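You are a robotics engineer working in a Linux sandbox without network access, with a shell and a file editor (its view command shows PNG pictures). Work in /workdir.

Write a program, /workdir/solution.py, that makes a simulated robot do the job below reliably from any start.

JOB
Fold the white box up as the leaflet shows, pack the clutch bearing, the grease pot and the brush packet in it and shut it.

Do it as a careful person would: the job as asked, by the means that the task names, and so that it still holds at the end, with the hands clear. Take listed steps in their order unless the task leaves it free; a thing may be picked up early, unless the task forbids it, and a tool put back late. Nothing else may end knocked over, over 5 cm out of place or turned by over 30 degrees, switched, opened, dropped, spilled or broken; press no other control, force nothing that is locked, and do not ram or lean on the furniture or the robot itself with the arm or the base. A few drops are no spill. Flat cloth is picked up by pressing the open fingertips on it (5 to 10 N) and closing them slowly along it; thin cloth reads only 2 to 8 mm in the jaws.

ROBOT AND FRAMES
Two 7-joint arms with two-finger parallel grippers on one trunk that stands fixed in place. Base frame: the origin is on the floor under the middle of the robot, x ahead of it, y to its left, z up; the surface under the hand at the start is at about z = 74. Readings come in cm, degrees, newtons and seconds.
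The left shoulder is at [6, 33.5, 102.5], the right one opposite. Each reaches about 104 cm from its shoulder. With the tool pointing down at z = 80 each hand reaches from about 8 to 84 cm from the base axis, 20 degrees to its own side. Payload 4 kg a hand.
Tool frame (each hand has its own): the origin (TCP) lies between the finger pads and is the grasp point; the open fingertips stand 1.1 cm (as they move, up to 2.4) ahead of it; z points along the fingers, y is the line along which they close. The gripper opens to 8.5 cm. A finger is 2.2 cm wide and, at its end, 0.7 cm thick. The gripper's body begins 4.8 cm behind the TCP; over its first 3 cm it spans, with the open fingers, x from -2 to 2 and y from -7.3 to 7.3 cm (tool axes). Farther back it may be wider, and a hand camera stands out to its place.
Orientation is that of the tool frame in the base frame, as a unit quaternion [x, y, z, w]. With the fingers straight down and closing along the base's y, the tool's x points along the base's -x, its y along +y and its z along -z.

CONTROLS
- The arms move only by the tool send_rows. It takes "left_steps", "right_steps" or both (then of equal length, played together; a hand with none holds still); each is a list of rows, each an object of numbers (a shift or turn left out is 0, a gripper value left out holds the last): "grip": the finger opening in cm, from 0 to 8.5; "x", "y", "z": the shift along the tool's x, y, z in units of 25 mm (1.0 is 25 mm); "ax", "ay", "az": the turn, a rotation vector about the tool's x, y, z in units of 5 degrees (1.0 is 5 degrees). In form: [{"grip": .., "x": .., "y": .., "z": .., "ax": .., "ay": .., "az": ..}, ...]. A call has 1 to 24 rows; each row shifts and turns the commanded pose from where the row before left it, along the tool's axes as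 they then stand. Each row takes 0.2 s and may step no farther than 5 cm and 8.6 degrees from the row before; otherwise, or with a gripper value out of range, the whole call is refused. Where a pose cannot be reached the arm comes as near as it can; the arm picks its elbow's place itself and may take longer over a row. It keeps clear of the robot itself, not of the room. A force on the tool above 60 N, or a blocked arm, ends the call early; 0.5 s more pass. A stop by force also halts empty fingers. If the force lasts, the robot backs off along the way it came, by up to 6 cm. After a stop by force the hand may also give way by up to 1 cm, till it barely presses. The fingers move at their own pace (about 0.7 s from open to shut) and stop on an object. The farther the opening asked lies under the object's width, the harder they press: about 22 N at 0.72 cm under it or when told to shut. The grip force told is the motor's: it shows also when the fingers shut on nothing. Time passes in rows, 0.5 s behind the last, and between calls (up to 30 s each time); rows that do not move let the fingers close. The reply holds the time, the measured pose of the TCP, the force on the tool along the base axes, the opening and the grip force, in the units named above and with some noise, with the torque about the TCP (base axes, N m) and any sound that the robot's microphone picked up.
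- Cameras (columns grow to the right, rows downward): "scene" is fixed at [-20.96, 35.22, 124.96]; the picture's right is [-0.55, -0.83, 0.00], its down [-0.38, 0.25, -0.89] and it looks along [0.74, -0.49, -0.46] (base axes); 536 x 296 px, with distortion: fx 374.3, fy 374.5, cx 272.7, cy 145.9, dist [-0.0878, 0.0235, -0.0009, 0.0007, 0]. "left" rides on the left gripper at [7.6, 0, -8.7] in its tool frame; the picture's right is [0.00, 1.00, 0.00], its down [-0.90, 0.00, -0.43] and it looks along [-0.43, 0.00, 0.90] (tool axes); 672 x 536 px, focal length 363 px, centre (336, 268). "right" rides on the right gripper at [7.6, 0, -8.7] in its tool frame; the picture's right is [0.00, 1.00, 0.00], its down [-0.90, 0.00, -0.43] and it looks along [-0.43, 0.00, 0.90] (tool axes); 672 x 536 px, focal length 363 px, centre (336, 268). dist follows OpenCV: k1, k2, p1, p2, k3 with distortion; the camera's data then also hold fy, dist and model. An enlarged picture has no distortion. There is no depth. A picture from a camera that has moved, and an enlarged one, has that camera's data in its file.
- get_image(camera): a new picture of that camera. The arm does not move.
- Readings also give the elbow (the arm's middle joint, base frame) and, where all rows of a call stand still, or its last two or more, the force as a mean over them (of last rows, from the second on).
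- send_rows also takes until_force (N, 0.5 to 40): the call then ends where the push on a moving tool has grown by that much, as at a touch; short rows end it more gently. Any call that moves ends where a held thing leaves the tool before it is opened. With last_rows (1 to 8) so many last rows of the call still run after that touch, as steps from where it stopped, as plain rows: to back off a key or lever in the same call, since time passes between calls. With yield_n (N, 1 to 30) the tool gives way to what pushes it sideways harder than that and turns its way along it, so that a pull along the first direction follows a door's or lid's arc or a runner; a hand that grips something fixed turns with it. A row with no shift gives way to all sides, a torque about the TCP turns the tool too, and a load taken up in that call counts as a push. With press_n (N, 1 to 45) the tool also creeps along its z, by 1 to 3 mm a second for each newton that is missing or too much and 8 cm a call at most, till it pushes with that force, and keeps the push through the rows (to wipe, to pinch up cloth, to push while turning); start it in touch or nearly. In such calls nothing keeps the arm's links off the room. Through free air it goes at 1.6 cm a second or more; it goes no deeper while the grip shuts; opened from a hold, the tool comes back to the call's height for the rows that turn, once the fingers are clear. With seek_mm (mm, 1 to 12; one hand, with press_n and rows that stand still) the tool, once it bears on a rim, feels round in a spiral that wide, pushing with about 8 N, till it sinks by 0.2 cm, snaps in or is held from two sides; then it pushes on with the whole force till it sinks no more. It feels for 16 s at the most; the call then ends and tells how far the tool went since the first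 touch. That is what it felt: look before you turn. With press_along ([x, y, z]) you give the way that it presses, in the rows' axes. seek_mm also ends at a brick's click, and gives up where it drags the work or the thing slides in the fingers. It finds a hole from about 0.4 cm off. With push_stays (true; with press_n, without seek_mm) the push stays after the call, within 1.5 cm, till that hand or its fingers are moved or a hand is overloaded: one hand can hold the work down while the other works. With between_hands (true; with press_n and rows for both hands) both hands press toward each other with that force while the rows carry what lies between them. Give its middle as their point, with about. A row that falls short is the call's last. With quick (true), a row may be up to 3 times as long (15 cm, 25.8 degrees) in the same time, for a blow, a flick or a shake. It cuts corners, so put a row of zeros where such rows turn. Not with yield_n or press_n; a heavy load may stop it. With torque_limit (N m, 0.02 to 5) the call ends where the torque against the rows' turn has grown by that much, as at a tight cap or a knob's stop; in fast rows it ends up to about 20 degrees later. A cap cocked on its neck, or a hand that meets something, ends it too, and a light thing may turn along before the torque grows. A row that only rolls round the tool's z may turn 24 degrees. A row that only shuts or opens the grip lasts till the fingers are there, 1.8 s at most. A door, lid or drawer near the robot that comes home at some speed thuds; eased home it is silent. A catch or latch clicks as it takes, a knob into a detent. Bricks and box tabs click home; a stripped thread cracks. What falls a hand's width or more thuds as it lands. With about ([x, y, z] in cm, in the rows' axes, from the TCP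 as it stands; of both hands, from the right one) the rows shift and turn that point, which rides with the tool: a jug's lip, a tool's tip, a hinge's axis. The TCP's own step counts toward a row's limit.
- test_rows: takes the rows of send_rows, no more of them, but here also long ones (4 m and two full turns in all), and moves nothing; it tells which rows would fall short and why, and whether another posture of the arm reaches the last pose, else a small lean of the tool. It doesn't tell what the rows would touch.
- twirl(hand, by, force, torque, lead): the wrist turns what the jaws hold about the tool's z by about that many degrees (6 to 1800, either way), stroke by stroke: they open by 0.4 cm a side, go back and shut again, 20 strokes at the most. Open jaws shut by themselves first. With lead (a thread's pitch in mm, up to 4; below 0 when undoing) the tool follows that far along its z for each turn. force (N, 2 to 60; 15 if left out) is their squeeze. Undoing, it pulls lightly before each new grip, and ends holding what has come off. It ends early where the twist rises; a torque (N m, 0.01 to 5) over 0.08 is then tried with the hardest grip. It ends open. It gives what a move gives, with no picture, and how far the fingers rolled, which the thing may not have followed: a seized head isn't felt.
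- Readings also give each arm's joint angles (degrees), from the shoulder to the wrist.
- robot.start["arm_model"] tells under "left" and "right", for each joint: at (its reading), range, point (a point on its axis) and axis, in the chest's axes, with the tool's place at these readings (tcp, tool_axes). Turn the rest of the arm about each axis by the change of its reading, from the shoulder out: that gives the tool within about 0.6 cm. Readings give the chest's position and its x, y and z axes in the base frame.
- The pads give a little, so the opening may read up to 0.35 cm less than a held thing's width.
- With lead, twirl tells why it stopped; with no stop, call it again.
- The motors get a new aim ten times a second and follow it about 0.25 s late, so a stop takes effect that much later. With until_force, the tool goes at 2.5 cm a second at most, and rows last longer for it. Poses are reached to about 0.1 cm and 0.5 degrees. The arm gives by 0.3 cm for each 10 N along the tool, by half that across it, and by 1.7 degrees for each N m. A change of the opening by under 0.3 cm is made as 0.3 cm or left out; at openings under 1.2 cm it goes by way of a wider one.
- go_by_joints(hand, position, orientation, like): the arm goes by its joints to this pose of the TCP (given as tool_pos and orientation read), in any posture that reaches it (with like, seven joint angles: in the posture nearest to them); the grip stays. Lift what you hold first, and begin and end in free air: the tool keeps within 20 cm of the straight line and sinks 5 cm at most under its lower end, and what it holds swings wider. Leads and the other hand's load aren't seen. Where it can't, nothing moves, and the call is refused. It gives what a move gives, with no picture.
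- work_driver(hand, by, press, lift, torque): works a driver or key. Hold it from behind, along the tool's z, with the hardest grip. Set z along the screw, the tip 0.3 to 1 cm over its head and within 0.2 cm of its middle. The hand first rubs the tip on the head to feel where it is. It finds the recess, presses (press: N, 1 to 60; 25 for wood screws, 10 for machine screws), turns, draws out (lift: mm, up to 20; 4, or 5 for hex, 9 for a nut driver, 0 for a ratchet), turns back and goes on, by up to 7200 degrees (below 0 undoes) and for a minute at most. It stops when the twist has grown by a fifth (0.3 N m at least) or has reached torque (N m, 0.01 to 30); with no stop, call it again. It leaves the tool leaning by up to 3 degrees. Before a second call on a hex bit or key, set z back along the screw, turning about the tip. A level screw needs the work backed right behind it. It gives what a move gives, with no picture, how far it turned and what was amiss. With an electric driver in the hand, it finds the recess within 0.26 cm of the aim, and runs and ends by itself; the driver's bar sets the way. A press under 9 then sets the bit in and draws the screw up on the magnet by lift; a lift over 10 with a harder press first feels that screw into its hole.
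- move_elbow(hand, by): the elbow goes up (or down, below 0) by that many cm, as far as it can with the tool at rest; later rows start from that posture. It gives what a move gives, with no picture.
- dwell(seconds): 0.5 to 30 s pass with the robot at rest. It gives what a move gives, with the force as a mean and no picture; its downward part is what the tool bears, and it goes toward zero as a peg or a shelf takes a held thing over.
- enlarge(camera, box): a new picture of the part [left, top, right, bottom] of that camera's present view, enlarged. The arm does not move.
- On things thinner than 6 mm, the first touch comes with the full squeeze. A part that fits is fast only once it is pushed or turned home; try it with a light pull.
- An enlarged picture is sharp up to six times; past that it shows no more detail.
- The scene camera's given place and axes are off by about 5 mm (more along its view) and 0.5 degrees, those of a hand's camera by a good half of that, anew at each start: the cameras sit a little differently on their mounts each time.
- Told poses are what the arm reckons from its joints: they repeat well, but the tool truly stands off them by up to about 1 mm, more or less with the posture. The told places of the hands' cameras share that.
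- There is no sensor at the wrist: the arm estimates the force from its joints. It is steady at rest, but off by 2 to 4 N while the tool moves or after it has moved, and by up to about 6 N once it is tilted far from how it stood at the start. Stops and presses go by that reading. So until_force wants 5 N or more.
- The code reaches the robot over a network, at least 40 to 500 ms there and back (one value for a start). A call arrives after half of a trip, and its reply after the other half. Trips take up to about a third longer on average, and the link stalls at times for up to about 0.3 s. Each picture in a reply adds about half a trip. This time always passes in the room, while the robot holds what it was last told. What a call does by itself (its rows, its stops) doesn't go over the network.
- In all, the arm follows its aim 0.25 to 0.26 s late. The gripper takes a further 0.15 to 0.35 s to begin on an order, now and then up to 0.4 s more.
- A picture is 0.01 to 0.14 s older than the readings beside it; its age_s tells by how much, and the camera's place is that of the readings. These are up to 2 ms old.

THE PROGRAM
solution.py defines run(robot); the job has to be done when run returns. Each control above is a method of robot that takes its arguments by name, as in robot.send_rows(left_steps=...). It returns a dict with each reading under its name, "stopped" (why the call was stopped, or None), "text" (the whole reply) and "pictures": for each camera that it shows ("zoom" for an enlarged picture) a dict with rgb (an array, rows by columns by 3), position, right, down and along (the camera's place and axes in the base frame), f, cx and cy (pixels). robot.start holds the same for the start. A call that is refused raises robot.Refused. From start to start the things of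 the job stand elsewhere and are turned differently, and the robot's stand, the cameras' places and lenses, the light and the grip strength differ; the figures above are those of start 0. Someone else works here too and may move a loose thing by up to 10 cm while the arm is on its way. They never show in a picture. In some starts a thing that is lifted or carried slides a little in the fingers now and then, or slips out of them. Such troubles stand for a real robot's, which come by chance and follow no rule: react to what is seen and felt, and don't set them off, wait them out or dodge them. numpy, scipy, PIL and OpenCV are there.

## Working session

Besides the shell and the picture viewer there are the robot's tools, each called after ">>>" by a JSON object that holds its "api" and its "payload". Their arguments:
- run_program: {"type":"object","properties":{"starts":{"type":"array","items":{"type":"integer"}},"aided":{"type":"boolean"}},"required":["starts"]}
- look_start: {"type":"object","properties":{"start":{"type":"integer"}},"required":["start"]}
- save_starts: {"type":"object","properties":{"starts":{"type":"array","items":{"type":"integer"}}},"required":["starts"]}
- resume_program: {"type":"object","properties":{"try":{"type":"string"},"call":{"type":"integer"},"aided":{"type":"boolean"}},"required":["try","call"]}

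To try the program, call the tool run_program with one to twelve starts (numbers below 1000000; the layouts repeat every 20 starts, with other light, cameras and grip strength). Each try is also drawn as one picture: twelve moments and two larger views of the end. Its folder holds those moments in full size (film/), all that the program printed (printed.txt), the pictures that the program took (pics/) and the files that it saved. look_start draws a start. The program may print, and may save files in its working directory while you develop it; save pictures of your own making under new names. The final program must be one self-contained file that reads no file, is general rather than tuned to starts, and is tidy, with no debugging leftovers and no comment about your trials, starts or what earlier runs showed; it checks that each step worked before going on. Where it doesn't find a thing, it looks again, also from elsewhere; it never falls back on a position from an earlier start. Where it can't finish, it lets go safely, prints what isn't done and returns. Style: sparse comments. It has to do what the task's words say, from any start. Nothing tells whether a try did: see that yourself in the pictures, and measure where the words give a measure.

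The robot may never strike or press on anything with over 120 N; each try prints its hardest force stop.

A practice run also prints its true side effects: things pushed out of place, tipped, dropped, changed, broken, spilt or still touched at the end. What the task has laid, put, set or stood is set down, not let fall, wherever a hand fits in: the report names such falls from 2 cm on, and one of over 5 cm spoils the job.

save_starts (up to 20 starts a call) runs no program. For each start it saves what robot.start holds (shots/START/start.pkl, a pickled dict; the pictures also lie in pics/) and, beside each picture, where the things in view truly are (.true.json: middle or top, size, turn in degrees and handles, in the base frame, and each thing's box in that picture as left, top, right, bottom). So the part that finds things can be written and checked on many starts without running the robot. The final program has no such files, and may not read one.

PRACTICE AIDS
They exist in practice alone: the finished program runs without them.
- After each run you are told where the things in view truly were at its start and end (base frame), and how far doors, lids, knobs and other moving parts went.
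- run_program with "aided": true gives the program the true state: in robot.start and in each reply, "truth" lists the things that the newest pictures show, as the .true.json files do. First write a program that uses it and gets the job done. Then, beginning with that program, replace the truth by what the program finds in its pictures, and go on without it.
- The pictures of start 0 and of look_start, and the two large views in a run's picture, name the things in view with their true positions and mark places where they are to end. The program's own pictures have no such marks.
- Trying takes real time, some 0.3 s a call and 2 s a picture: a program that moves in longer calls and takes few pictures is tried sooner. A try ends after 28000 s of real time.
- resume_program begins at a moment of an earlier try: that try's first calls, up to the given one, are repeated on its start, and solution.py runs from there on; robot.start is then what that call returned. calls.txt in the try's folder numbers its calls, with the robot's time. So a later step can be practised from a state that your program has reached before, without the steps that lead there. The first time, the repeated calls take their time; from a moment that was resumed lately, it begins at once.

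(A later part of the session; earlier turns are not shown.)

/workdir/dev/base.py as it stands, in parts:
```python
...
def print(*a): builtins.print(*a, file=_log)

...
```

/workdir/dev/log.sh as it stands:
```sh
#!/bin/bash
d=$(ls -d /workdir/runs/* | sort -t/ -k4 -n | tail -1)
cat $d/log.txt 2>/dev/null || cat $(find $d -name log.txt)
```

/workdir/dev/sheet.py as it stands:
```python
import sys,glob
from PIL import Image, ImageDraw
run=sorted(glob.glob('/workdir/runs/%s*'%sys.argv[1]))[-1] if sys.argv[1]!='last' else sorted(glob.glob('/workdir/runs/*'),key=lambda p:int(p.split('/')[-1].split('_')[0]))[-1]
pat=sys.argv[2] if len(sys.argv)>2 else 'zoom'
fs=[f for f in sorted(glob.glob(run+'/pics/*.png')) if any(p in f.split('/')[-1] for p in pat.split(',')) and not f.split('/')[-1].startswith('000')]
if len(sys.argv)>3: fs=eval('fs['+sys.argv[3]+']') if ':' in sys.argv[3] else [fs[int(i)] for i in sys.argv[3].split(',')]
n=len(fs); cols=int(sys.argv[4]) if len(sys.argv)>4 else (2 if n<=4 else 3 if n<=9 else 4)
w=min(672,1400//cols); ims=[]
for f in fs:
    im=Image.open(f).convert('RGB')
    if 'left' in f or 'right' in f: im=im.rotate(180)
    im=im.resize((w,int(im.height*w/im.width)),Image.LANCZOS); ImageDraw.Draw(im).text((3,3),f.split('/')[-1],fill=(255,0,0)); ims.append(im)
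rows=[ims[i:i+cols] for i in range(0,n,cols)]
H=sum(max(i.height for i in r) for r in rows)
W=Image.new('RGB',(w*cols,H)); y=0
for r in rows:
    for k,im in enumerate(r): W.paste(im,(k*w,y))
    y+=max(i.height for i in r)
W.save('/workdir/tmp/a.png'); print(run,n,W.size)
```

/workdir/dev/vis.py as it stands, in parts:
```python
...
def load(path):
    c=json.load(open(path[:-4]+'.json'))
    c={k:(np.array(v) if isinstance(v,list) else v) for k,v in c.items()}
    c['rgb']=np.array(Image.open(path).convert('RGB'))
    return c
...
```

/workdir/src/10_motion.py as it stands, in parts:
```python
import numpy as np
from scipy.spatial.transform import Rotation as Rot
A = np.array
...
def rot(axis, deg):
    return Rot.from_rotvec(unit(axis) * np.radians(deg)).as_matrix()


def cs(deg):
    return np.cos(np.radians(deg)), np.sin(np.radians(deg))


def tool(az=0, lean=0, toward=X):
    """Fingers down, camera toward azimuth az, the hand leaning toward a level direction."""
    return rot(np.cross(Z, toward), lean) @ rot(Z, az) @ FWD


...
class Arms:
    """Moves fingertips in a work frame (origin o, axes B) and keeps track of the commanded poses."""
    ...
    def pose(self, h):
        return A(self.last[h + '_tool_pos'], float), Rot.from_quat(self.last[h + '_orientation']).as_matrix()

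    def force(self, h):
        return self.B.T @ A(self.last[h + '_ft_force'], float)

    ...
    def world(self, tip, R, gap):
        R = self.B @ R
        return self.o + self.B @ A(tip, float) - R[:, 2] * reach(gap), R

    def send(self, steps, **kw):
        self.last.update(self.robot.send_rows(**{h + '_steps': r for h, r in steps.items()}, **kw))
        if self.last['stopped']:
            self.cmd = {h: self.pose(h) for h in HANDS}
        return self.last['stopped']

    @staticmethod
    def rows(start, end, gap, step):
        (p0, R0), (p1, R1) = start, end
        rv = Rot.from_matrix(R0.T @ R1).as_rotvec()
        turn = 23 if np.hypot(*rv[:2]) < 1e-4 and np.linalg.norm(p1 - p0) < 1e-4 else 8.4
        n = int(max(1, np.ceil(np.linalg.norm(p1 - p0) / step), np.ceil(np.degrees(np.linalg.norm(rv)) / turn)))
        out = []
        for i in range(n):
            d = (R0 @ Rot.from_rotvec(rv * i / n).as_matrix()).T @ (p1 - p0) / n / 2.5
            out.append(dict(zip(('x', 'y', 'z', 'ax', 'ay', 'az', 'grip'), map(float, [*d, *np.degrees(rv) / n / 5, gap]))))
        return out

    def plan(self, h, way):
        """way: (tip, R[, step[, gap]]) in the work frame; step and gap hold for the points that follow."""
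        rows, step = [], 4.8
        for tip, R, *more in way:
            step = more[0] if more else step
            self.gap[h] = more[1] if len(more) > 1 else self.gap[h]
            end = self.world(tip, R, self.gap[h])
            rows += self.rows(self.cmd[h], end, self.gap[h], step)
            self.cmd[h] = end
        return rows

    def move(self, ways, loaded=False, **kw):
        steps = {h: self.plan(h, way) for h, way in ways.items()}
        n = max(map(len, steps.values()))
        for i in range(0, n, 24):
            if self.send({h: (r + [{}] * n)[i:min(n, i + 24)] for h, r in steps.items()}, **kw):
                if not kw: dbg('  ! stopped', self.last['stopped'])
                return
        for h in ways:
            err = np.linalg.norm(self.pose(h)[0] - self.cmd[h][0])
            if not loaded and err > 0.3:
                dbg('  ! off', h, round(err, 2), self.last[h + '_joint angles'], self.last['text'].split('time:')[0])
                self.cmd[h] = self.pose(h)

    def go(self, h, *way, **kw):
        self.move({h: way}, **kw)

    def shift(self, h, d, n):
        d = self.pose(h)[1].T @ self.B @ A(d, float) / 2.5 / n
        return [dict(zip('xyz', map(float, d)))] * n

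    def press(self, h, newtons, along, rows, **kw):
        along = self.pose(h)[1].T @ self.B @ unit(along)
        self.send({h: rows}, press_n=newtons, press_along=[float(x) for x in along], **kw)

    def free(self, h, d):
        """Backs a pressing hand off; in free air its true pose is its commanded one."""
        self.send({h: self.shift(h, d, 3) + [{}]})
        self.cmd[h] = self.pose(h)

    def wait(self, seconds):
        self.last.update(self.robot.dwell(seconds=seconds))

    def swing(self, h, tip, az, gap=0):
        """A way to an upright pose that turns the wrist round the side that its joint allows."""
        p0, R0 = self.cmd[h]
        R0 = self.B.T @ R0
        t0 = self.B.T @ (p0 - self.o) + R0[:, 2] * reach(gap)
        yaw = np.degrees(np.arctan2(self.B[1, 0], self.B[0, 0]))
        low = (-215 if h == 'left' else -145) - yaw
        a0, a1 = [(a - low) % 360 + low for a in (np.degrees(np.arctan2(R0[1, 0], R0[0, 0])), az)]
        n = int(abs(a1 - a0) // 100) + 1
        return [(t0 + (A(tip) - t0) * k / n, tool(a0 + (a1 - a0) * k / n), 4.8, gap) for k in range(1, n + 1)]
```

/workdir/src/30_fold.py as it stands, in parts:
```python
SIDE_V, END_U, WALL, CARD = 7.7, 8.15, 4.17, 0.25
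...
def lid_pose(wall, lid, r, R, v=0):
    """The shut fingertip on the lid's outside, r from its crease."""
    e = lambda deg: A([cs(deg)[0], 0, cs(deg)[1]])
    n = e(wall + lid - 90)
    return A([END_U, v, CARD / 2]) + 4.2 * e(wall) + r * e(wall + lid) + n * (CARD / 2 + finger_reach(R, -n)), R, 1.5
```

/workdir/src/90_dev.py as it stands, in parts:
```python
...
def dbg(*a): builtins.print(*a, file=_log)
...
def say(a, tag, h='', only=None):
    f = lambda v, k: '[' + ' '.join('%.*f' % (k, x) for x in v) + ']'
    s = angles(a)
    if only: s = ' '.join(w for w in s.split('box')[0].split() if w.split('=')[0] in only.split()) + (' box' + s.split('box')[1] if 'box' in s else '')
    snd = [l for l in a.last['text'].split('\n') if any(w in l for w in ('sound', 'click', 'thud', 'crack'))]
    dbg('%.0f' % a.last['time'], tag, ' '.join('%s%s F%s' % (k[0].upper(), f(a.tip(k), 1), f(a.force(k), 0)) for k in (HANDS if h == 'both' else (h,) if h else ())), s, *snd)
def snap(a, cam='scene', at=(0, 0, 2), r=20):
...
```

View /workdir/tmp/a.png

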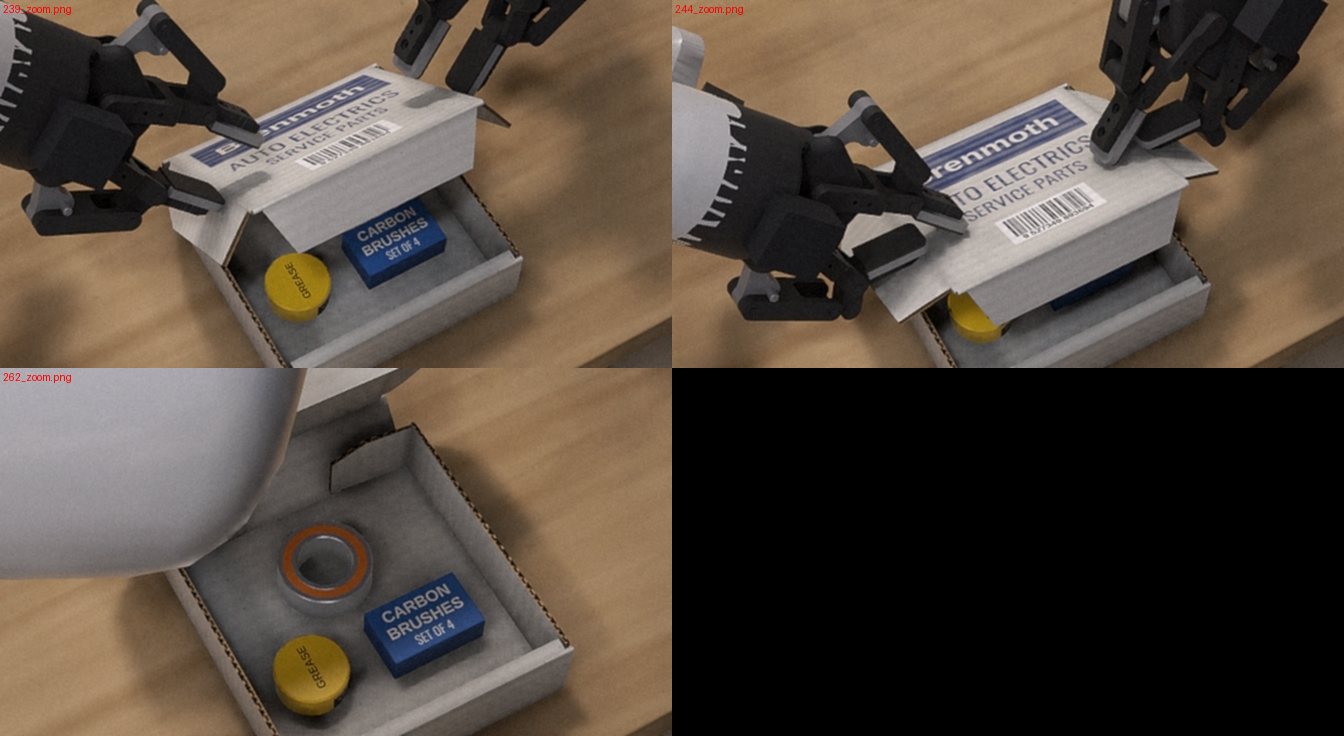

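```bash
cd /workdir && awk '$2>412 && $2<424' runs/033_start14/calls.txt; cat > dev/e5.py <<'E'
def lid_frame(lid, r, wall=90):
    e = lambda deg: A([cs(deg)[0], 0, cs(deg)[1]])
    n = e(wall + lid - 90)
    return A([END_U, 0, CARD / 2]) + 4.2 * e(wall) + r * e(wall + lid) + n * CARD / 2, n

def straddle(lid, out, depth, r=11, inner=2.3):
    p, n = lid_frame(lid, r)
    gap = float(np.hypot(out - inner, depth))
    R = rot(Y, min(45, 90 - lid)) @ tool(0, np.degrees(np.arctan2(depth, out - inner)), Y)
    return p + inner * Y + n * 1.1 * abs(R[:, 0] @ n) - R[:, 1] * gap / 2, R, 1, gap

def guide(lid, out, r=10.5):
    p, n = lid_frame(lid, r)
    return p - n * 4.3 - (out + 1.1) * Y, rot(Y, min(30, 90 - lid)) @ tool(-90, 3, -Y), 1, 0

def run(robot):
    a = Arms(robot); a.o = A([38, 0, 74]); a.B = rot(Z, 0); a.gap = dict(left=0, right=.3)
    a.sc = __import__('pickle').load(open('/workdir/shots/14/start.pkl', 'rb'))['pictures']['scene']
    only = 'BW lid LLW RLW LF FW LS RS'
    R2, g2 = tool(-90, 10, -Y), A([-7.83, -4, 2.2])
    h = 'left'
    a.go(h, lid_pose(90, 32, 11, tool(0, 30, X), 2.3), loaded=True); say(a, 'lean', 'both', only)
    a.go(h, *[straddle(32, *w) for w in ((3.3, 0), (4.8, 0), (6.3, 0), (7.8, 0), (9.3, .2), (10.3, 1.2), (10.2, 2.4), (9.8, 3.3))], loaded=True); say(a, 'strad', 'both', only)
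    a.go('right', (g2, R2, 2, 2.6), loaded=True)
    a.go('right', (g2 - 3 * R2[:, 2], R2, 2), ([-11, -16, 6], tool(-90), 4, 2.6)); say(a, 'rel', 'both', only)
    p, R, *_ = guide(32, 10.5)
    a.go('right', (p - 3 * Y, R, 4, 0), (p, R)); say(a, 'near', 'both', only)
    for lid, out, depth, side in ((38, 9.8, 3.3, 9.8), (38, 9.1, 3.55, 9.2), (38, 8.4, 3.75, 8.6), (38, 7.6, 3.85, 8), (38, 6.7, 3.85, 7.3), (46, 6.7, 3.85, 7.3), (55, 6.7, 3.85, 7.3), (64, 6.7, 3.85, 7.3), (64, 8.3, 3.6, 9)):
        a.move({h: [straddle(lid, out, depth)], 'right': [guide(lid, side)]}, loaded=True); say(a, 'down', 'both', only)
        if (lid, out) in ((38, 6.7), (64, 6.7)): snap(a, at=(0, 0, 6), r=18)
    p, R, *_ = guide(64, 12)
    a.go('right', (p, R), (p + [0, -10, 8], tool(-90), 4, 0))
    a.go(h, straddle(64, 8.3, 1.5), straddle(66, 7.5, 0), straddle(68, 5, 0), loaded=True); say(a, 'unroll', h, only)
    for lid in (72, 76, 80, 84, 88, 90, 91):
        a.go(h, straddle(lid, 5, 0), loaded=True); say(a, 'down', h, only)
    a.wait(10)
    a.go(h, ([-3, 3.6, 6], tool(), .3)); say(a, 'rel', 'both', only)
    a.go(h, ([-2, 12, 20], tool(), 2))
    for _ in range(3):
        a.wait(10); say(a, 'rel', '', only)
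    snap(a, at=(0, 0, 4), r=16)
E
cat src/10_motion.py src/30_fold.py src/90_dev.py dev/e5.py > solution.py
```

```text
189 412.9 s send_rows
190 419.0 s send_rows
191 420.2 s send_rows
192 421.5 s send_rows
193 423.1 s send_rows
```

>>> {"api": "resume_program", "payload": {"try": "033_start14", "call": 190, "aided": true}}

```text
start 14: the program ran to its end; ended at 497 s after 32 calls; force stops 1, the hardest at 72 N; side effects: none; picture: runs/034_start14/film.png
truly, at the start (base frame, cm): white box middle [46.1, 0.1, 74.1], turned -92.0 degrees; clutch bearing middle [38.1, 23.7, 74.9], turned -54.0 degrees; white box inside top [46.3, 0.1, 74.3], turned -92.0 degrees; grease pot middle [46.5, 22.3, 74.9], turned 89.0 degrees; brush packet middle [57.1, 21.8, 74.9], turned 11.0 degrees; white box right side middle [45.8, -9.7, 74.1], turned to 0.0 degrees (shut 90.0, open 0.0); white box right front ear middle [35.4, -9.4, 74.1], turned to -0.0 degrees (shut 90.0, open 0.0); red t-shirt middle [64.1, 52.9, 79.3], its own corners (two of the hem, then the upper outer ends) [[73.6, 50.2, 74.2], [68.7, 52.0, 74.1], [73.9, 61.1, 75.3], [71.9, 57.7, 74.4]], the middle of its top edge [61.6, 52.7, 83.3], 11% lying open; white box right back ear middle [56.0, -10.0, 74.1], turned to 0.0 degrees (shut 90.0, open 0.0); white box left side middle [46.4, 9.8, 74.1], turned to 0.0 degrees (shut 90.0, open 0.0); white box left back ear middle [56.6, 9.5, 74.1], turned to 0.0 degrees (shut 90.0, open 0.0); white box front wall middle [35.8, 0.4, 74.1], turned to -0.0 degrees (shut 90.0, open 0.0); white box wall top middle [33.4, 0.4, 74.1], turned to 0.0 degrees (shut 90.0, open 0.0); white box back wall middle [56.4, -0.2, 74.1], turned to -0.0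 degrees (shut 90.0, open 0.0); white box left front ear middle [35.9, 10.1, 74.1], turned to -0.0 degrees (shut 90.0, open 0.0); white box inner wall middle [31.0, 0.5, 74.1], turned to 0.0 degrees (shut 90.0, open 0.0)
truly, at the end (base frame, cm): white box middle [32.4, -2.1, 74.1], turned -99.0 degrees; clutch bearing middle [37.4, -2.1, 75.2], turned -152.0 degrees; white box inside top [32.6, -2.2, 74.3], turned -99.0 degrees; grease pot middle [32.5, 2.7, 75.2], turned -13.0 degrees; brush packet middle [31.0, -4.1, 75.2], turned -96.0 degrees; white box right lid wing middle [39.7, -12.1, 85.1], turned to -2.2 degrees (shut 90.0, open 0.0); white box left lid wing middle [42.2, 5.3, 85.1], turned to 1.4 degrees (shut 90.0, open 0.0); white box lid flap middle [37.5, -2.9, 91.5], turned to 97.8 degrees (shut 90.0, open 0.0); white box right side middle [31.3, -9.8, 76.3], turned to 88.7 degrees (shut 90.0, open 0.0); white box lid middle [41.0, -3.4, 84.8], turned to 53.8 degrees (shut 90.0, open 0.0); white box right back ear middle [39.5, -8.6, 76.3], turned to 85.7 degrees (shut 90.0, open 0.0); white box left side middle [33.6, 5.5, 76.3], turned to 88.6 degrees (shut 90.0, open 0.0); white box left back ear middle [41.1, 1.9, 76.3], turned to 85.6 degrees (shut 90.0, open 0.0); white box back wall middle [41.8, -3.5, 75.8], turned to 51.7 degrees (shut 90.0, open 0.0); white box wall top middle [24.7, -1.0, 78.4], turned to 78.2 degrees (shut 90.0, open 0.0); white box inner wall middle [25.0, -1.0, 76.4], turned to 100.6 degrees (shut 90.0, open 0.0)
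truly, parts that move: white box right side turns from 90 (shut) to 0 (open) degrees: 0 at the start, 0 to 88.8 on the way, 88.7 at the end; white box right front ear turns from 90 (shut) to 0 (open) degrees: -0 at the start, -0 to -0 on the way, -0 at the end; white box right back ear turns from 90 (shut) to 0 (open) degrees: 0 at the start, 0 to 101 on the way, 85.7 at the end; white box left side turns from 90 (shut) to 0 (open) degrees: 0 at the start, 0 to 91.9 on the way, 88.6 at the end; white box left back ear turns from 90 (shut) to 0 (open) degrees: 0 at the start, 0 to 100.3 on the way, 85.6 at the end; white box front wall turns from 90 (shut) to 0 (open) degrees: -0 at the start, -0 to 89.8 on the way, 89.4 at the end; white box wall top turns from 90 (shut) to 0 (open) degrees: 0 at the start, 0 to 83 on the way, 78.2 at the end; white box back wall turns from 90 (shut) to 0 (open) degrees: -0 at the start, -0.1 to 91.1 on the way, 51.7 at the end
```

```bash
cd /workdir && sh dev/log.sh; python3 dev/sheet.py last zoom -3:
```

```text
419 lean L[2.9 2.4 13.9] F[-0 1 -0] R[-7.8 -3.9 2.0] F[-0 -1 -0] FW=90 LLW=52 LS=89 lid=32 LF=99 RLW=50 RS=89 box[0.1 0. ]-90
422 strad L[1.4 6.1 12.6] F[0 1 0] R[-7.8 -3.9 2.0] F[-1 -1 1] FW=90 LLW=52 LS=89 lid=32 LF=99 RLW=50 RS=89 box[0. 0.]-90
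424 rel L[1.4 6.1 12.6] F[1 2 -0] R[-11.1 -16.0 6.0] F[1 -1 -0] BW=91 LLW=52 LS=89 lid=32 LF=98 RLW=50 RS=89 box[0. 0.]-90
426 near L[1.5 6.1 12.6] F[1 1 -0] R[-1.0 -11.6 11.1] F[0 -4 0] BW=91 LLW=52 LS=89 lid=31 LF=98 RLW=50 RS=89 box[0. 0.]-90
427 down L[0.4 6.1 11.9] F[2 2 -0] R[-1.7 -10.9 10.1] F[1 -4 -0] BW=91 LLW=52 LS=89 lid=37 LF=98 RLW=50 RS=89 box[-0.1  0. ]-90
429 down L[0.3 5.8 11.9] F[2 2 -0] R[-1.6 -10.3 10.1] F[1 -5 -2] BW=91 LLW=52 LS=89 lid=36 LF=98 RLW=52 RS=89 box[-0.2  0.1]-89
430 down L[0.3 5.5 11.7] F[3 5 -1] R[-1.6 -9.8 10.0] F[-1 -5 -2] BW=91 LLW=67 LS=89 lid=38 LF=98 RLW=60 RS=89 box[-0.1  0.4]-92 t1
431 down L[0.3 5.1 11.7] F[3 4 -0] R[-1.7 -9.2 10.1] F[-1 -7 -2] BW=91 LLW=77 LS=89 lid=37 LF=98 RLW=73 RS=89 box[-0.1  0.4]-92 t1
432 down L[0.3 4.6 11.8] F[3 3 -0] R[-1.7 -8.4 10.0] F[-0 -6 -2] BW=91 LLW=98 LS=89 lid=39 LF=98 RLW=84 RS=89 box[0.  0.6]-94 t2
  ! stopped stopped in row 2 (left hand): the held thing left the tool; the commanded pose is now the measured one
434 down L[-1.0 4.7 10.5] F[3 2 -1] R[-2.3 -8.4 8.7] F[0 -4 -1] LLW=95 LS=89 lid=45 LF=98 RLW=83 RS=89 box[-0.3  0.3]-92
  ! stopped stopped in row 2 (left hand): the held thing left the tool; the commanded pose is now the measured one
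436 down L[-1.1 4.5 10.5] F[3 2 2] R[-2.8 -8.6 7.8] F[-0 -4 -1] LLW=86 LS=92 lid=44 LF=98 RLW=75 RS=89 box[-0.7  0.7]-96 t1
437 down L[-1.2 4.6 9.7] F[16 7 48] R[-3.1 -8.7 5.2] F[-0 -8 2] LLW=76 LS=88 lid=45 LF=98 RLW=77 RS=88 box[-1.1  0.4]-99
439 down L[-1.8 5.1 9.2] F[9 1 32] R[-3.0 -10.1 5.2] F[0 -2 -2] BW=91 LLW=73 LS=88 lid=45 LF=98 RLW=73 RS=88 box[-2.7  0.2]-95
443 unroll L[-1.4 4.0 10.4] F[7 12 40] BW=91 LLW=70 LS=88 lid=45 LF=98 RLW=66 box[-4.7 -1.4]-100
444 down L[-1.1 4.1 10.4] F[11 14 54] BW=91 LLW=68 LS=88 lid=45 LF=98 RLW=64 box[-4.7 -1.4]-100
  ! stopped stopped in row 1 (left hand): the force on the tool passed its limit at 72 N (the readings are from after the stop); the commanded pose is now the measured one
445 down L[-1.1 4.0 10.3] F[1 1 -0] BW=91 LLW=54 LS=88 lid=42 LF=98 RLW=50 box[-5.5 -1.7]-99
447 down L[-2.7 3.9 6.5] F[-1 4 5] BW=91 FW=89 LLW=11 LS=88 lid=72 LF=98 box[-5.6 -2.1]-99
448 down L[-2.8 3.8 5.7] F[1 1 4] BW=91 FW=89 LS=88 lid=79 LF=98 box[-5.6 -2.1]-98
448 down L[-2.9 3.7 5.1] F[-1 2 6] BW=91 FW=89 LLW=-10 LS=88 lid=85 LF=98 box[-5.6 -2.1]-98
449 down L[-2.9 3.7 4.9] F[-0 2 10] BW=91 FW=90 LLW=-13 LS=88 lid=87 LF=98 box[-5.6 -2.1]-98
450 down L[-2.9 3.7 4.8] F[-2 3 13] BW=91 FW=90 LLW=-15 LS=88 lid=88 LF=98 box[-5.6 -2.1]-98
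462 rel L[-3.1 3.6 6.0] F[0 0 -1] R[-3.0 -23.0 13.1] F[0 -0 1] BW=89 FW=89 LS=89 lid=81 LF=98 box[-5.6 -2.1]-99
475 rel  BW=52 LS=89 lid=54 LF=98 RLW=-2 RS=89 box[-5.6 -2.1]-99
486 rel  BW=52 LS=89 lid=54 LF=98 RLW=-2 RS=89 box[-5.6 -2.1]-99
496 rel  BW=52 LS=89 lid=54 LF=98 RLW=-2 RS=89 box[-5.6 -2.1]-99
/workdir/runs/034_start14 3 (1344, 736)
```

View /workdir/tmp/a.png

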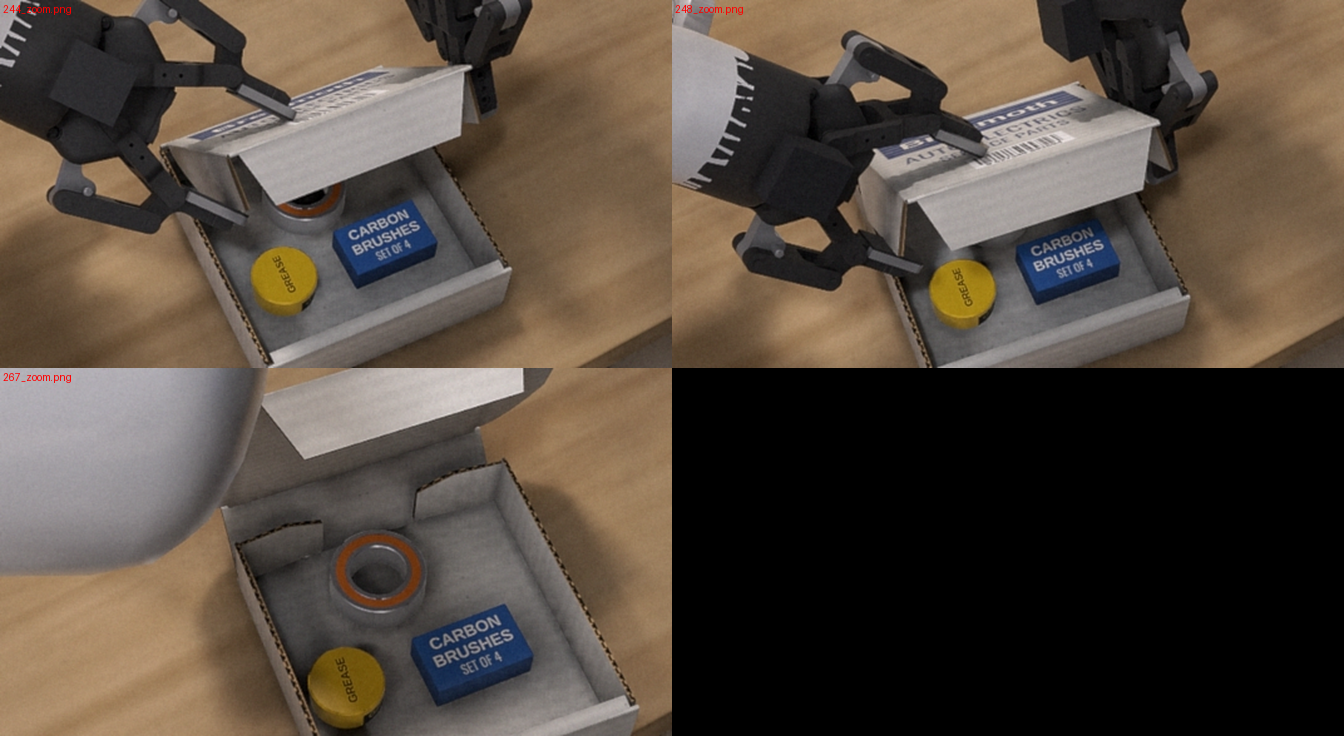

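```bash
cd /workdir && python3 - <<'E'
s=open('src/10_motion.py').read()
a=s.index("    @staticmethod\n    def rows"); b=s.index("    def go(self")
s=s[:a]+'''    @staticmethod
    def count(start, end, step):
        turn = np.degrees(Rot.from_matrix(start[1].T @ end[1]).magnitude())
        return int(max(1, np.ceil(np.linalg.norm(end[0] - start[0]) / step), np.ceil(turn / 8.4)))

    @staticmethod
    def rows(start, end, gap, n):
        (p0, R0), (p1, R1) = start, end
        rv = Rot.from_matrix(R0.T @ R1).as_rotvec()
        out = []
        for i in range(n):
            d = (R0 @ Rot.from_rotvec(rv * i / n).as_matrix()).T @ (p1 - p0) / n / 2.5
            out.append(dict(zip(('x', 'y', 'z', 'ax', 'ay', 'az', 'grip'), map(float, [*d, *np.degrees(rv) / n / 5, gap]))))
        return out

    def goals(self, h, way):
        """way: (tip, R[, step[, gap]]) in the work frame; step and gap hold for the points that follow."""
        out, step, gap = [], 4.8, self.gap[h]
        for tip, R, *more in way:
            step, gap = (*more, *(step, gap)[len(more):])
            out.append((self.world(tip, R, gap), step, gap))
        return out

    def move(self, ways, loaded=False, **kw):
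        """Both hands pass their points in step. Gives the reason if the move ended early."""
        goals = {h: self.goals(h, way) for h, way in ways.items()}
        total = max(map(len, goals.values()))
        goals = {h: g + g[-1:] * (total - len(g)) for h, g in goals.items()}
        first = 0
        for _ in range(8):
            at, steps, owner = dict(self.cmd), {h: [] for h in goals}, []
            for k in range(first, total):
                n = max(self.count(at[h], *g[k][:2]) for h, g in goals.items())
                owner += [k] * n
                for h, g in goals.items():
                    steps[h] += self.rows(at[h], g[k][0], g[k][2], n)
                    at[h], self.gap[h] = g[k][0], g[k][2]
            for i in range(0, len(owner), 24):
                why = self.send({h: rows[i:i + 24] for h, rows in steps.items()}, **kw)
                if why:
                    break
            if not why:
                break
            if not kw: dbg('  ! stopped', why)
            if 'left the tool' not in why:
                if not kw: raise SystemExit
                return why
            row = re.search(r'row (\\d+)', why)
            first = owner[min(i + (int(row[1]) - 1 if row else 0), len(owner) - 1)]
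        for h in ways:
            self.cmd[h] = at[h]
            err = np.linalg.norm(self.pose(h)[0] - at[h][0])
            if not loaded and err > 0.3:
                dbg('  ! off', h, round(err, 2), self.last[h + '_joint angles'], self.last['text'].split('time:')[0])
                self.cmd[h] = self.pose(h)

'''+s[b:]
s=s.replace("import numpy as np","import re\n\nimport numpy as np").replace("        self.move({h: way}, **kw)","        return self.move({h: way}, **kw)")
open('src/10_motion.py','w').write(s)
s=open('dev/e5.py').read()
s=s.replace("return p - n * 4.3 - (out + 1.1) * Y, rot(Y, min(30, 90 - lid)) @ tool(-90, 3, -Y), 1, 0","return p - n * 4.0 - (out + 1.1) * Y, rot(Y, min(40, 90 - lid)) @ tool(-90, 12, -Y), 1, 0")
s=s.replace("((38, 9.8, 3.3, 9.8), (38, 9.1, 3.55, 9.2), (38, 8.4, 3.75, 8.6), (38, 7.6, 3.85, 8), (38, 6.7, 3.85, 7.3), (46, 6.7, 3.85, 7.3), (55, 6.7, 3.85, 7.3), (64, 6.7, 3.85, 7.3), (64, 8.3, 3.6, 9))",
"((36, 9.8, 3.3, 10), (36, 9.0, 3.55, 9.3), (36, 8.3, 3.75, 8.6), (36, 7.5, 3.85, 7.7), (36, 6.5, 3.85, 6.7), (42, 6.5, 3.85, 6.7), (47, 6.5, 3.85, 6.7), (52, 6.5, 3.85, 6.7), (58, 6.5, 3.85, 6.7), (63, 6.5, 3.85, 6.7), (63, 8.3, 3.6, 9))")
s=s.replace("if (lid, out) in ((38, 6.7), (64, 6.7))","if abs(a.force(h)[2]) > 20: return\n        if (lid, out) in ((63, 6.5),)")
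s=s.replace("only = 'BW lid LLW RLW LF FW LS RS'","only = 'BW lid LLW RLW LF LS RS LBE RBE'")
open('dev/e5.py','w').write(s)
E
cat src/10_motion.py src/30_fold.py src/90_dev.py dev/e5.py > solution.py
```

```text
(no output)
```

>>> {"api": "resume_program", "payload": {"try": "033_start14", "call": 190, "aided": true}}

```text
start 14: the program ran to its end; ended at 495 s after 34 calls; force stops 0; side effects: none; picture: runs/035_start14/film.png
truly, at the start (base frame, cm): white box middle [46.1, 0.1, 74.1], turned -92.0 degrees; clutch bearing middle [38.1, 23.7, 74.9], turned -54.0 degrees; white box inside top [46.3, 0.1, 74.3], turned -92.0 degrees; grease pot middle [46.5, 22.3, 74.9], turned 89.0 degrees; brush packet middle [57.1, 21.8, 74.9], turned 11.0 degrees; white box right side middle [45.8, -9.7, 74.1], turned to 0.0 degrees (shut 90.0, open 0.0); white box right front ear middle [35.4, -9.4, 74.1], turned to -0.0 degrees (shut 90.0, open 0.0); red t-shirt middle [64.1, 52.9, 79.3], its own corners (two of the hem, then the upper outer ends) [[73.6, 50.2, 74.2], [68.7, 52.0, 74.1], [73.9, 61.1, 75.3], [71.9, 57.7, 74.4]], the middle of its top edge [61.6, 52.7, 83.3], 11% lying open; white box right back ear middle [56.0, -10.0, 74.1], turned to 0.0 degrees (shut 90.0, open 0.0); white box left side middle [46.4, 9.8, 74.1], turned to 0.0 degrees (shut 90.0, open 0.0); white box left back ear middle [56.6, 9.5, 74.1], turned to 0.0 degrees (shut 90.0, open 0.0); white box front wall middle [35.8, 0.4, 74.1], turned to -0.0 degrees (shut 90.0, open 0.0); white box wall top middle [33.4, 0.4, 74.1], turned to 0.0 degrees (shut 90.0, open 0.0); white box back wall middle [56.4, -0.2, 74.1], turned to -0.0 degrees (shut 90.0, open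 0.0); white box left front ear middle [35.9, 10.1, 74.1], turned to -0.0 degrees (shut 90.0, open 0.0); white box inner wall middle [31.0, 0.5, 74.1], turned to 0.0 degrees (shut 90.0, open 0.0)
truly, at the end (base frame, cm): white box middle [37.3, -1.5, 74.1], turned -92.0 degrees; white box inside top [37.4, -1.5, 74.3], turned -92.0 degrees; white box right side middle [37.1, -9.2, 76.3], turned to 89.1 degrees (shut 90.0, open 0.0); white box right lid wing middle [37.3, -8.8, 76.6], turned to 87.2 degrees (shut 90.0, open 0.0); white box left lid wing middle [37.7, 5.7, 76.6], turned to 87.3 degrees (shut 90.0, open 0.0); white box left side middle [37.5, 6.2, 76.3], turned to 89.1 degrees (shut 90.0, open 0.0); white box lid middle [37.7, -1.5, 78.2], turned to 90.9 degrees (shut 90.0, open 0.0); white box wall top middle [29.4, -1.3, 78.4], turned to 82.3 degrees (shut 90.0, open 0.0); white box lid flap middle [30.4, -1.3, 76.3], turned to 98.8 degrees (shut 90.0, open 0.0); white box inner wall middle [29.8, -1.3, 76.4], turned to 96.6 degrees (shut 90.0, open 0.0); white box front wall middle [29.1, -1.3, 76.3], turned to 89.3 degrees (shut 90.0, open 0.0); white box back wall middle [45.4, -1.8, 76.3], turned to 90.6 degrees (shut 90.0, open 0.0); box leaflet middle [67.0, -37.5, 87.3], turned -83.0 degrees
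truly, parts that move: white box right side turns from 90 (shut) to 0 (open) degrees: 0 at the start, 0 to 89.1 on the way, 89.1 at the end; white box right front ear turns from 90 (shut) to 0 (open) degrees: -0 at the start, -0 to 89.6 on the way, 89.5 at the end; white box right back ear turns from 90 (shut) to 0 (open) degrees: 0 at the start, 0 to 90.1 on the way, 90 at the end; white box left side turns from 90 (shut) to 0 (open) degrees: 0 at the start, 0 to 89.1 on the way, 89.1 at the end; white box left back ear turns from 90 (shut) to 0 (open) degrees: 0 at the start, 0 to 90.1 on the way, 90 at the end; white box front wall turns from 90 (shut) to 0 (open) degrees: -0 at the start, -0 to 89.8 on the way, 89.3 at the end; white box wall top turns from 90 (shut) to 0 (open) degrees: 0 at the start, 0 to 82.4 on the way, 82.3 at the end; white box back wall turns from 90 (shut) to 0 (open) degrees: -0 at the start, -0 to 90.6 on the way, 90.6 at the end
```

```bash
cd /workdir && sh dev/log.sh; python3 dev/sheet.py last zoom -2:
```

```text
419 lean L[2.9 2.4 13.9] F[-0 1 -0] R[-7.8 -3.9 2.0] F[-0 -1 -0] LBE=90 LLW=52 LS=89 lid=32 LF=99 RLW=50 RS=89 box[0.1 0. ]-90
422 strad L[1.5 6.1 12.6] F[1 1 -0] R[-7.8 -3.9 2.0] F[-0 -1 -0] LBE=90 LLW=52 LS=89 lid=32 LF=99 RLW=50 RS=89 box[0. 0.]-90
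424 rel L[1.5 6.1 12.6] F[1 2 -0] R[-11.0 -16.0 6.0] F[0 -1 0] BW=91 LBE=90 LLW=52 LS=89 lid=32 LF=99 RLW=50 RS=89 box[0. 0.]-90
426 near L[1.5 6.1 12.6] F[0 2 -0] R[-0.7 -11.7 11.2] F[0 -5 -1] BW=91 LBE=90 LLW=52 LS=89 lid=31 LF=99 RBE=90 RLW=50 RS=89 box[0. 0.]-90
427 down L[0.7 6.1 12.1] F[2 0 0] R[-1.2 -11.1 10.5] F[1 -4 -1] BW=91 LBE=90 LLW=52 LS=89 lid=35 LF=99 RBE=90 RLW=50 RS=89 box[-0.1  0. ]-90
428 down L[0.6 5.7 12.0] F[2 1 -1] R[-1.2 -10.4 10.6] F[1 -5 -2] BW=91 LBE=90 LLW=52 LS=89 lid=35 LF=99 RBE=90 RLW=50 RS=89 box[-0.1 -0.1]-90
430 down L[0.8 5.5 12.0] F[4 5 -0] R[-1.3 -9.9 10.5] F[-2 -9 -1] BW=90 LBE=90 LLW=67 LS=89 lid=35 LF=99 RBE=90 RLW=55 RS=89 box[0.  0.2]-91 t1
431 down L[0.7 5.1 11.9] F[4 5 -1] R[-1.3 -9.0 10.5] F[-2 -8 -1] BW=91 LBE=90 LLW=79 LS=89 lid=36 LF=99 RBE=90 RLW=77 RS=89 box[0.1 0.3]-92 t1
432 down L[0.7 4.6 12.0] F[3 4 -1] R[-1.3 -8.0 10.5] F[-1 -7 -2] BW=91 LBE=90 LLW=113 LS=89 lid=38 LF=99 RBE=90 RLW=89 RS=89 box[0.3 0.6]-94 t1
  ! stopped stopped in row 1 (left hand): the held thing left the tool; the commanded pose is now the measured one
434 down L[-0.3 4.5 11.2] F[3 4 -2] R[-1.8 -7.8 9.6] F[0 -7 0] LBE=90 LLW=103 LS=89 lid=42 LF=99 RBE=90 RLW=90 RS=89 box[0.1 0.5]-93
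435 down L[-1.0 4.4 10.5] F[2 5 -2] R[-2.2 -7.8 8.7] F[1 -7 -0] LBE=90 LLW=103 LS=89 lid=46 LF=99 RBE=90 RLW=90 RS=89 box[0.  0.6]-93 t1
436 down L[-1.6 4.4 9.7] F[2 2 -1] R[-2.5 -7.8 7.8] F[1 -7 0] LBE=90 LLW=103 LS=89 lid=51 LF=99 RBE=90 RLW=90 RS=89 box[-0.1  0.5]-93
437 down L[-2.1 4.4 8.7] F[3 5 -1] R[-2.8 -7.8 6.6] F[-0 -6 0] LLW=103 LS=89 lid=57 LF=99 RBE=90 RLW=90 RS=89 box[-0.1  0.5]-93
438 down L[-2.4 4.4 7.8] F[2 3 0] R[-3.0 -7.8 5.7] F[1 -6 -1] LLW=103 LS=89 lid=62 LF=99 RBE=90 RLW=91 RS=89 box[-0.2  0.4]-93
439 down L[-2.3 5.2 7.9] F[1 0 -0] R[-3.0 -10.0 5.7] F[1 -3 -1] LBE=90 LLW=86 LS=88 lid=62 LF=99 RLW=86 RS=89 box[-0.2  0.2]-93
443 unroll L[-2.0 3.6 8.6] F[-0 2 1] BW=91 LBE=90 LLW=86 LS=88 lid=67 LF=99 RLW=86 box[-0.6 -1.5]-92
444 down L[-2.2 3.5 7.9] F[1 0 2] BW=91 LBE=90 LLW=86 LS=88 lid=71 LF=99 RLW=86 box[-0.6 -1.5]-92
444 down L[-2.5 3.5 7.1] F[-0 1 3] BW=91 LBE=90 LLW=86 LS=88 lid=75 LF=99 RLW=86 box[-0.7 -1.5]-92
445 down L[-2.7 3.6 6.4] F[0 1 -1] BW=91 LBE=90 LLW=87 LS=88 lid=80 LF=99 RLW=87 box[-0.7 -1.5]-92
446 down L[-2.7 3.6 5.7] F[1 1 2] BW=91 LBE=90 LLW=87 LS=89 lid=84 LF=99 RLW=87 box[-0.7 -1.5]-92
447 down L[-2.8 3.6 4.9] F[1 2 1] BW=91 LBE=90 LLW=87 LS=89 lid=88 LF=99 RLW=87 box[-0.7 -1.5]-92
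448 down L[-2.8 3.6 4.6] F[1 1 3] BW=91 LBE=90 LLW=87 LS=89 lid=89 LF=99 RLW=87 box[-0.7 -1.5]-92
448 down L[-2.8 3.6 4.4] F[0 2 4] BW=91 LBE=90 LLW=87 LS=89 lid=90 LF=99 RLW=87 box[-0.7 -1.5]-92
461 rel L[-3.0 3.5 6.0] F[0 1 -0] R[-3.0 -23.0 13.5] F[-1 -1 1] BW=91 LBE=90 LLW=87 LS=89 lid=91 LF=99 RLW=87 box[-0.7 -1.5]-92
474 rel  LBE=90 LLW=87 LS=89 lid=91 LF=99 RBE=90 RLW=87 RS=89 box[-0.7 -1.5]-92
484 rel  LBE=90 LLW=87 LS=89 lid=91 LF=99 RBE=90 RLW=87 RS=89 box[-0.7 -1.5]-92
495 rel  LBE=90 LLW=87 LS=89 lid=91 LF=99 RBE=90 RLW=87 RS=89 box[-0.7 -1.5]-92
/workdir/runs/035_start14 2 (1344, 368)
```

View /workdir/tmp/a.png

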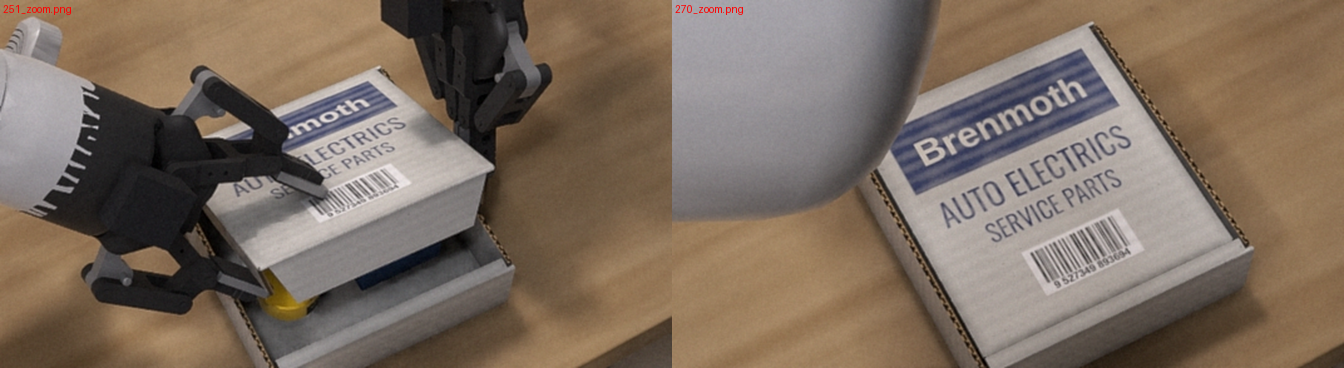

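```bash
cd /workdir && python3 - <<'E'
import json,glob,pickle,numpy as np
from PIL import Image
S={}
for i in range(20):
    st=pickle.load(open(f'shots/{i}/start.pkl','rb'))
    T={}
    for f in glob.glob(f'shots/{i}/pics/*.true.json'):
        for t in json.load(open(f))['things']: T[t['name']]=t
    for n,t in T.items():
        if 'size' in t: S.setdefault(n,set()).add((tuple(t['size']),tuple(t.get('foot_top_z',()))))
        elif 'white' not in n: S.setdefault(n,set()).add(1)
    print(i,st['left_tool_pos'],st['right_tool_pos'],st.get('chest position'),[ (k,v['rgb'].shape[:2],round(v['f']),'dist' in v) for k,v in st['pictures'].items()] if i<4 else '')
for k,v in S.items(): print(k,v if len(v)<4 else len(v))
W=Image.new('RGB',(336*5,268*4))
for i in range(20):
    W.paste(Image.open(f'shots/{i}/pics/000_right.png' if i%2 else f'shots/{i}/pics/000_left.png').convert('RGB').rotate(180).resize((336,268)),(336*(i%5),268*(i//5)))
W.save('tmp/a.png')
print(st.keys(), st['pictures']['left'].keys())
E
```

```text
0 [51.08, 18.52, 103.71] [49.54, -22.34, 99.14] [0.01, 0.0, 102.48] [('scene', (296, 536), 374, True), ('right', (536, 672), 363, False), ('left', (536, 672), 363, False)]
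1 [53.32, 10.64, 102.26] [55.83, -34.02, 100.94] [0.03, 0.0, 102.48] [('scene', (296, 536), 374, True), ('right', (536, 672), 363, False), ('left', (536, 672), 363, False)]
2 [51.9, 45.0, 98.5] [45.82, -3.88, 97.92] [0.02, 0.0, 102.5] [('scene', (296, 536), 250, True), ('right', (536, 672), 363, False), ('left', (536, 672), 363, False)]
3 [51.84, 16.26, 99.89] [45.32, -30.04, 103.48] [-0.0, 0.02, 102.48] [('scene', (296, 536), 374, True), ('right', (536, 672), 363, False), ('left', (536, 672), 363, False)]
4 [52.2, 15.08, 98.59] [55.18, -29.81, 97.27] [0.0, 0.0, 102.5] 
5 [44.79, 30.73, 104.4] [37.25, -5.38, 104.01] [0.01, -0.02, 102.47] 
6 [44.33, 12.16, 105.09] [49.54, -36.6, 102.49] [0.01, -0.0, 102.49] 
7 [42.3, 34.17, 107.84] [45.59, -5.74, 100.86] [-0.01, 0.01, 102.49] 
8 [49.24, 22.89, 97.57] [43.06, -16.12, 106.52] [-0.01, 0.01, 102.46] 
9 [51.86, 16.26, 103.65] [42.35, -17.98, 106.83] [0.0, -0.01, 102.48] 
10 [50.68, 19.62, 99.19] [45.97, -29.02, 105.66] [-0.0, 0.02, 102.47] 
11 [51.49, 17.52, 103.05] [53.81, -23.5, 97.85] [-0.0, 0.01, 102.49] 
12 [47.81, 25.8, 107.08] [44.75, -10.44, 106.81] [0.0, 0.0, 102.48] 
13 [49.18, 23.19, 102.33] [51.72, -16.66, 99.36] [-0.02, -0.01, 102.47] 
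14 [49.29, 30.94, 98.83] [44.46, -11.64, 104.57] [0.02, -0.0, 102.47] 
15 [43.43, 15.09, 106.91] [50.23, -20.78, 100.09] [-0.0, 0.01, 102.48] 
16 [54.15, 5.54, 107.33] [51.5, -35.75, 102.87] [0.02, -0.0, 102.46] 
17 [58.3, 28.55, 97.62] [50.58, -19.98, 101.91] [0.01, -0.0, 102.47] 
18 [47.74, 26.07, 103.39] [44.36, -12.24, 105.12] [-0.01, 0.01, 102.48] 
19 [51.79, 16.34, 101.05] [49.46, -22.48, 100.23] [0.01, -0.01, 102.48] 
white box {((15.3, 16.3, 0.3), (74.0, 74.3))}
clutch bearing {((5.2, 5.2, 1.8), (74.0, 75.8))}
white box inside {((12.6, 12.6), ())}
grease pot {((4.0, 4.0, 1.8), (74.0, 75.8))}
brush packet {((5.5, 3.4, 1.8), (74.0, 75.8))}
box leaflet {((42.0, 19.3, 26.5), (74.0, 100.5))}
red t-shirt {1}
dict_keys(['stopped', 'text', 'time', 'left_tool_pos', 'left_orientation', 'left_ft_force', 'left_ft_torque', 'left_finger_gap', 'left_grasp_force', 'left_joint angles', 'left_elbow', 'right_tool_pos', 'right_orientation', 'right_ft_force', 'right_ft_torque', 'right_finger_gap', 'right_grasp_force', 'right_joint angles', 'right_elbow', 'chest position', 'chest axes', 'pictures', 'arm_model']) dict_keys(['position', 'right', 'down', 'along', 'f', 'cx', 'cy', 'age_s', 'rgb'])
```

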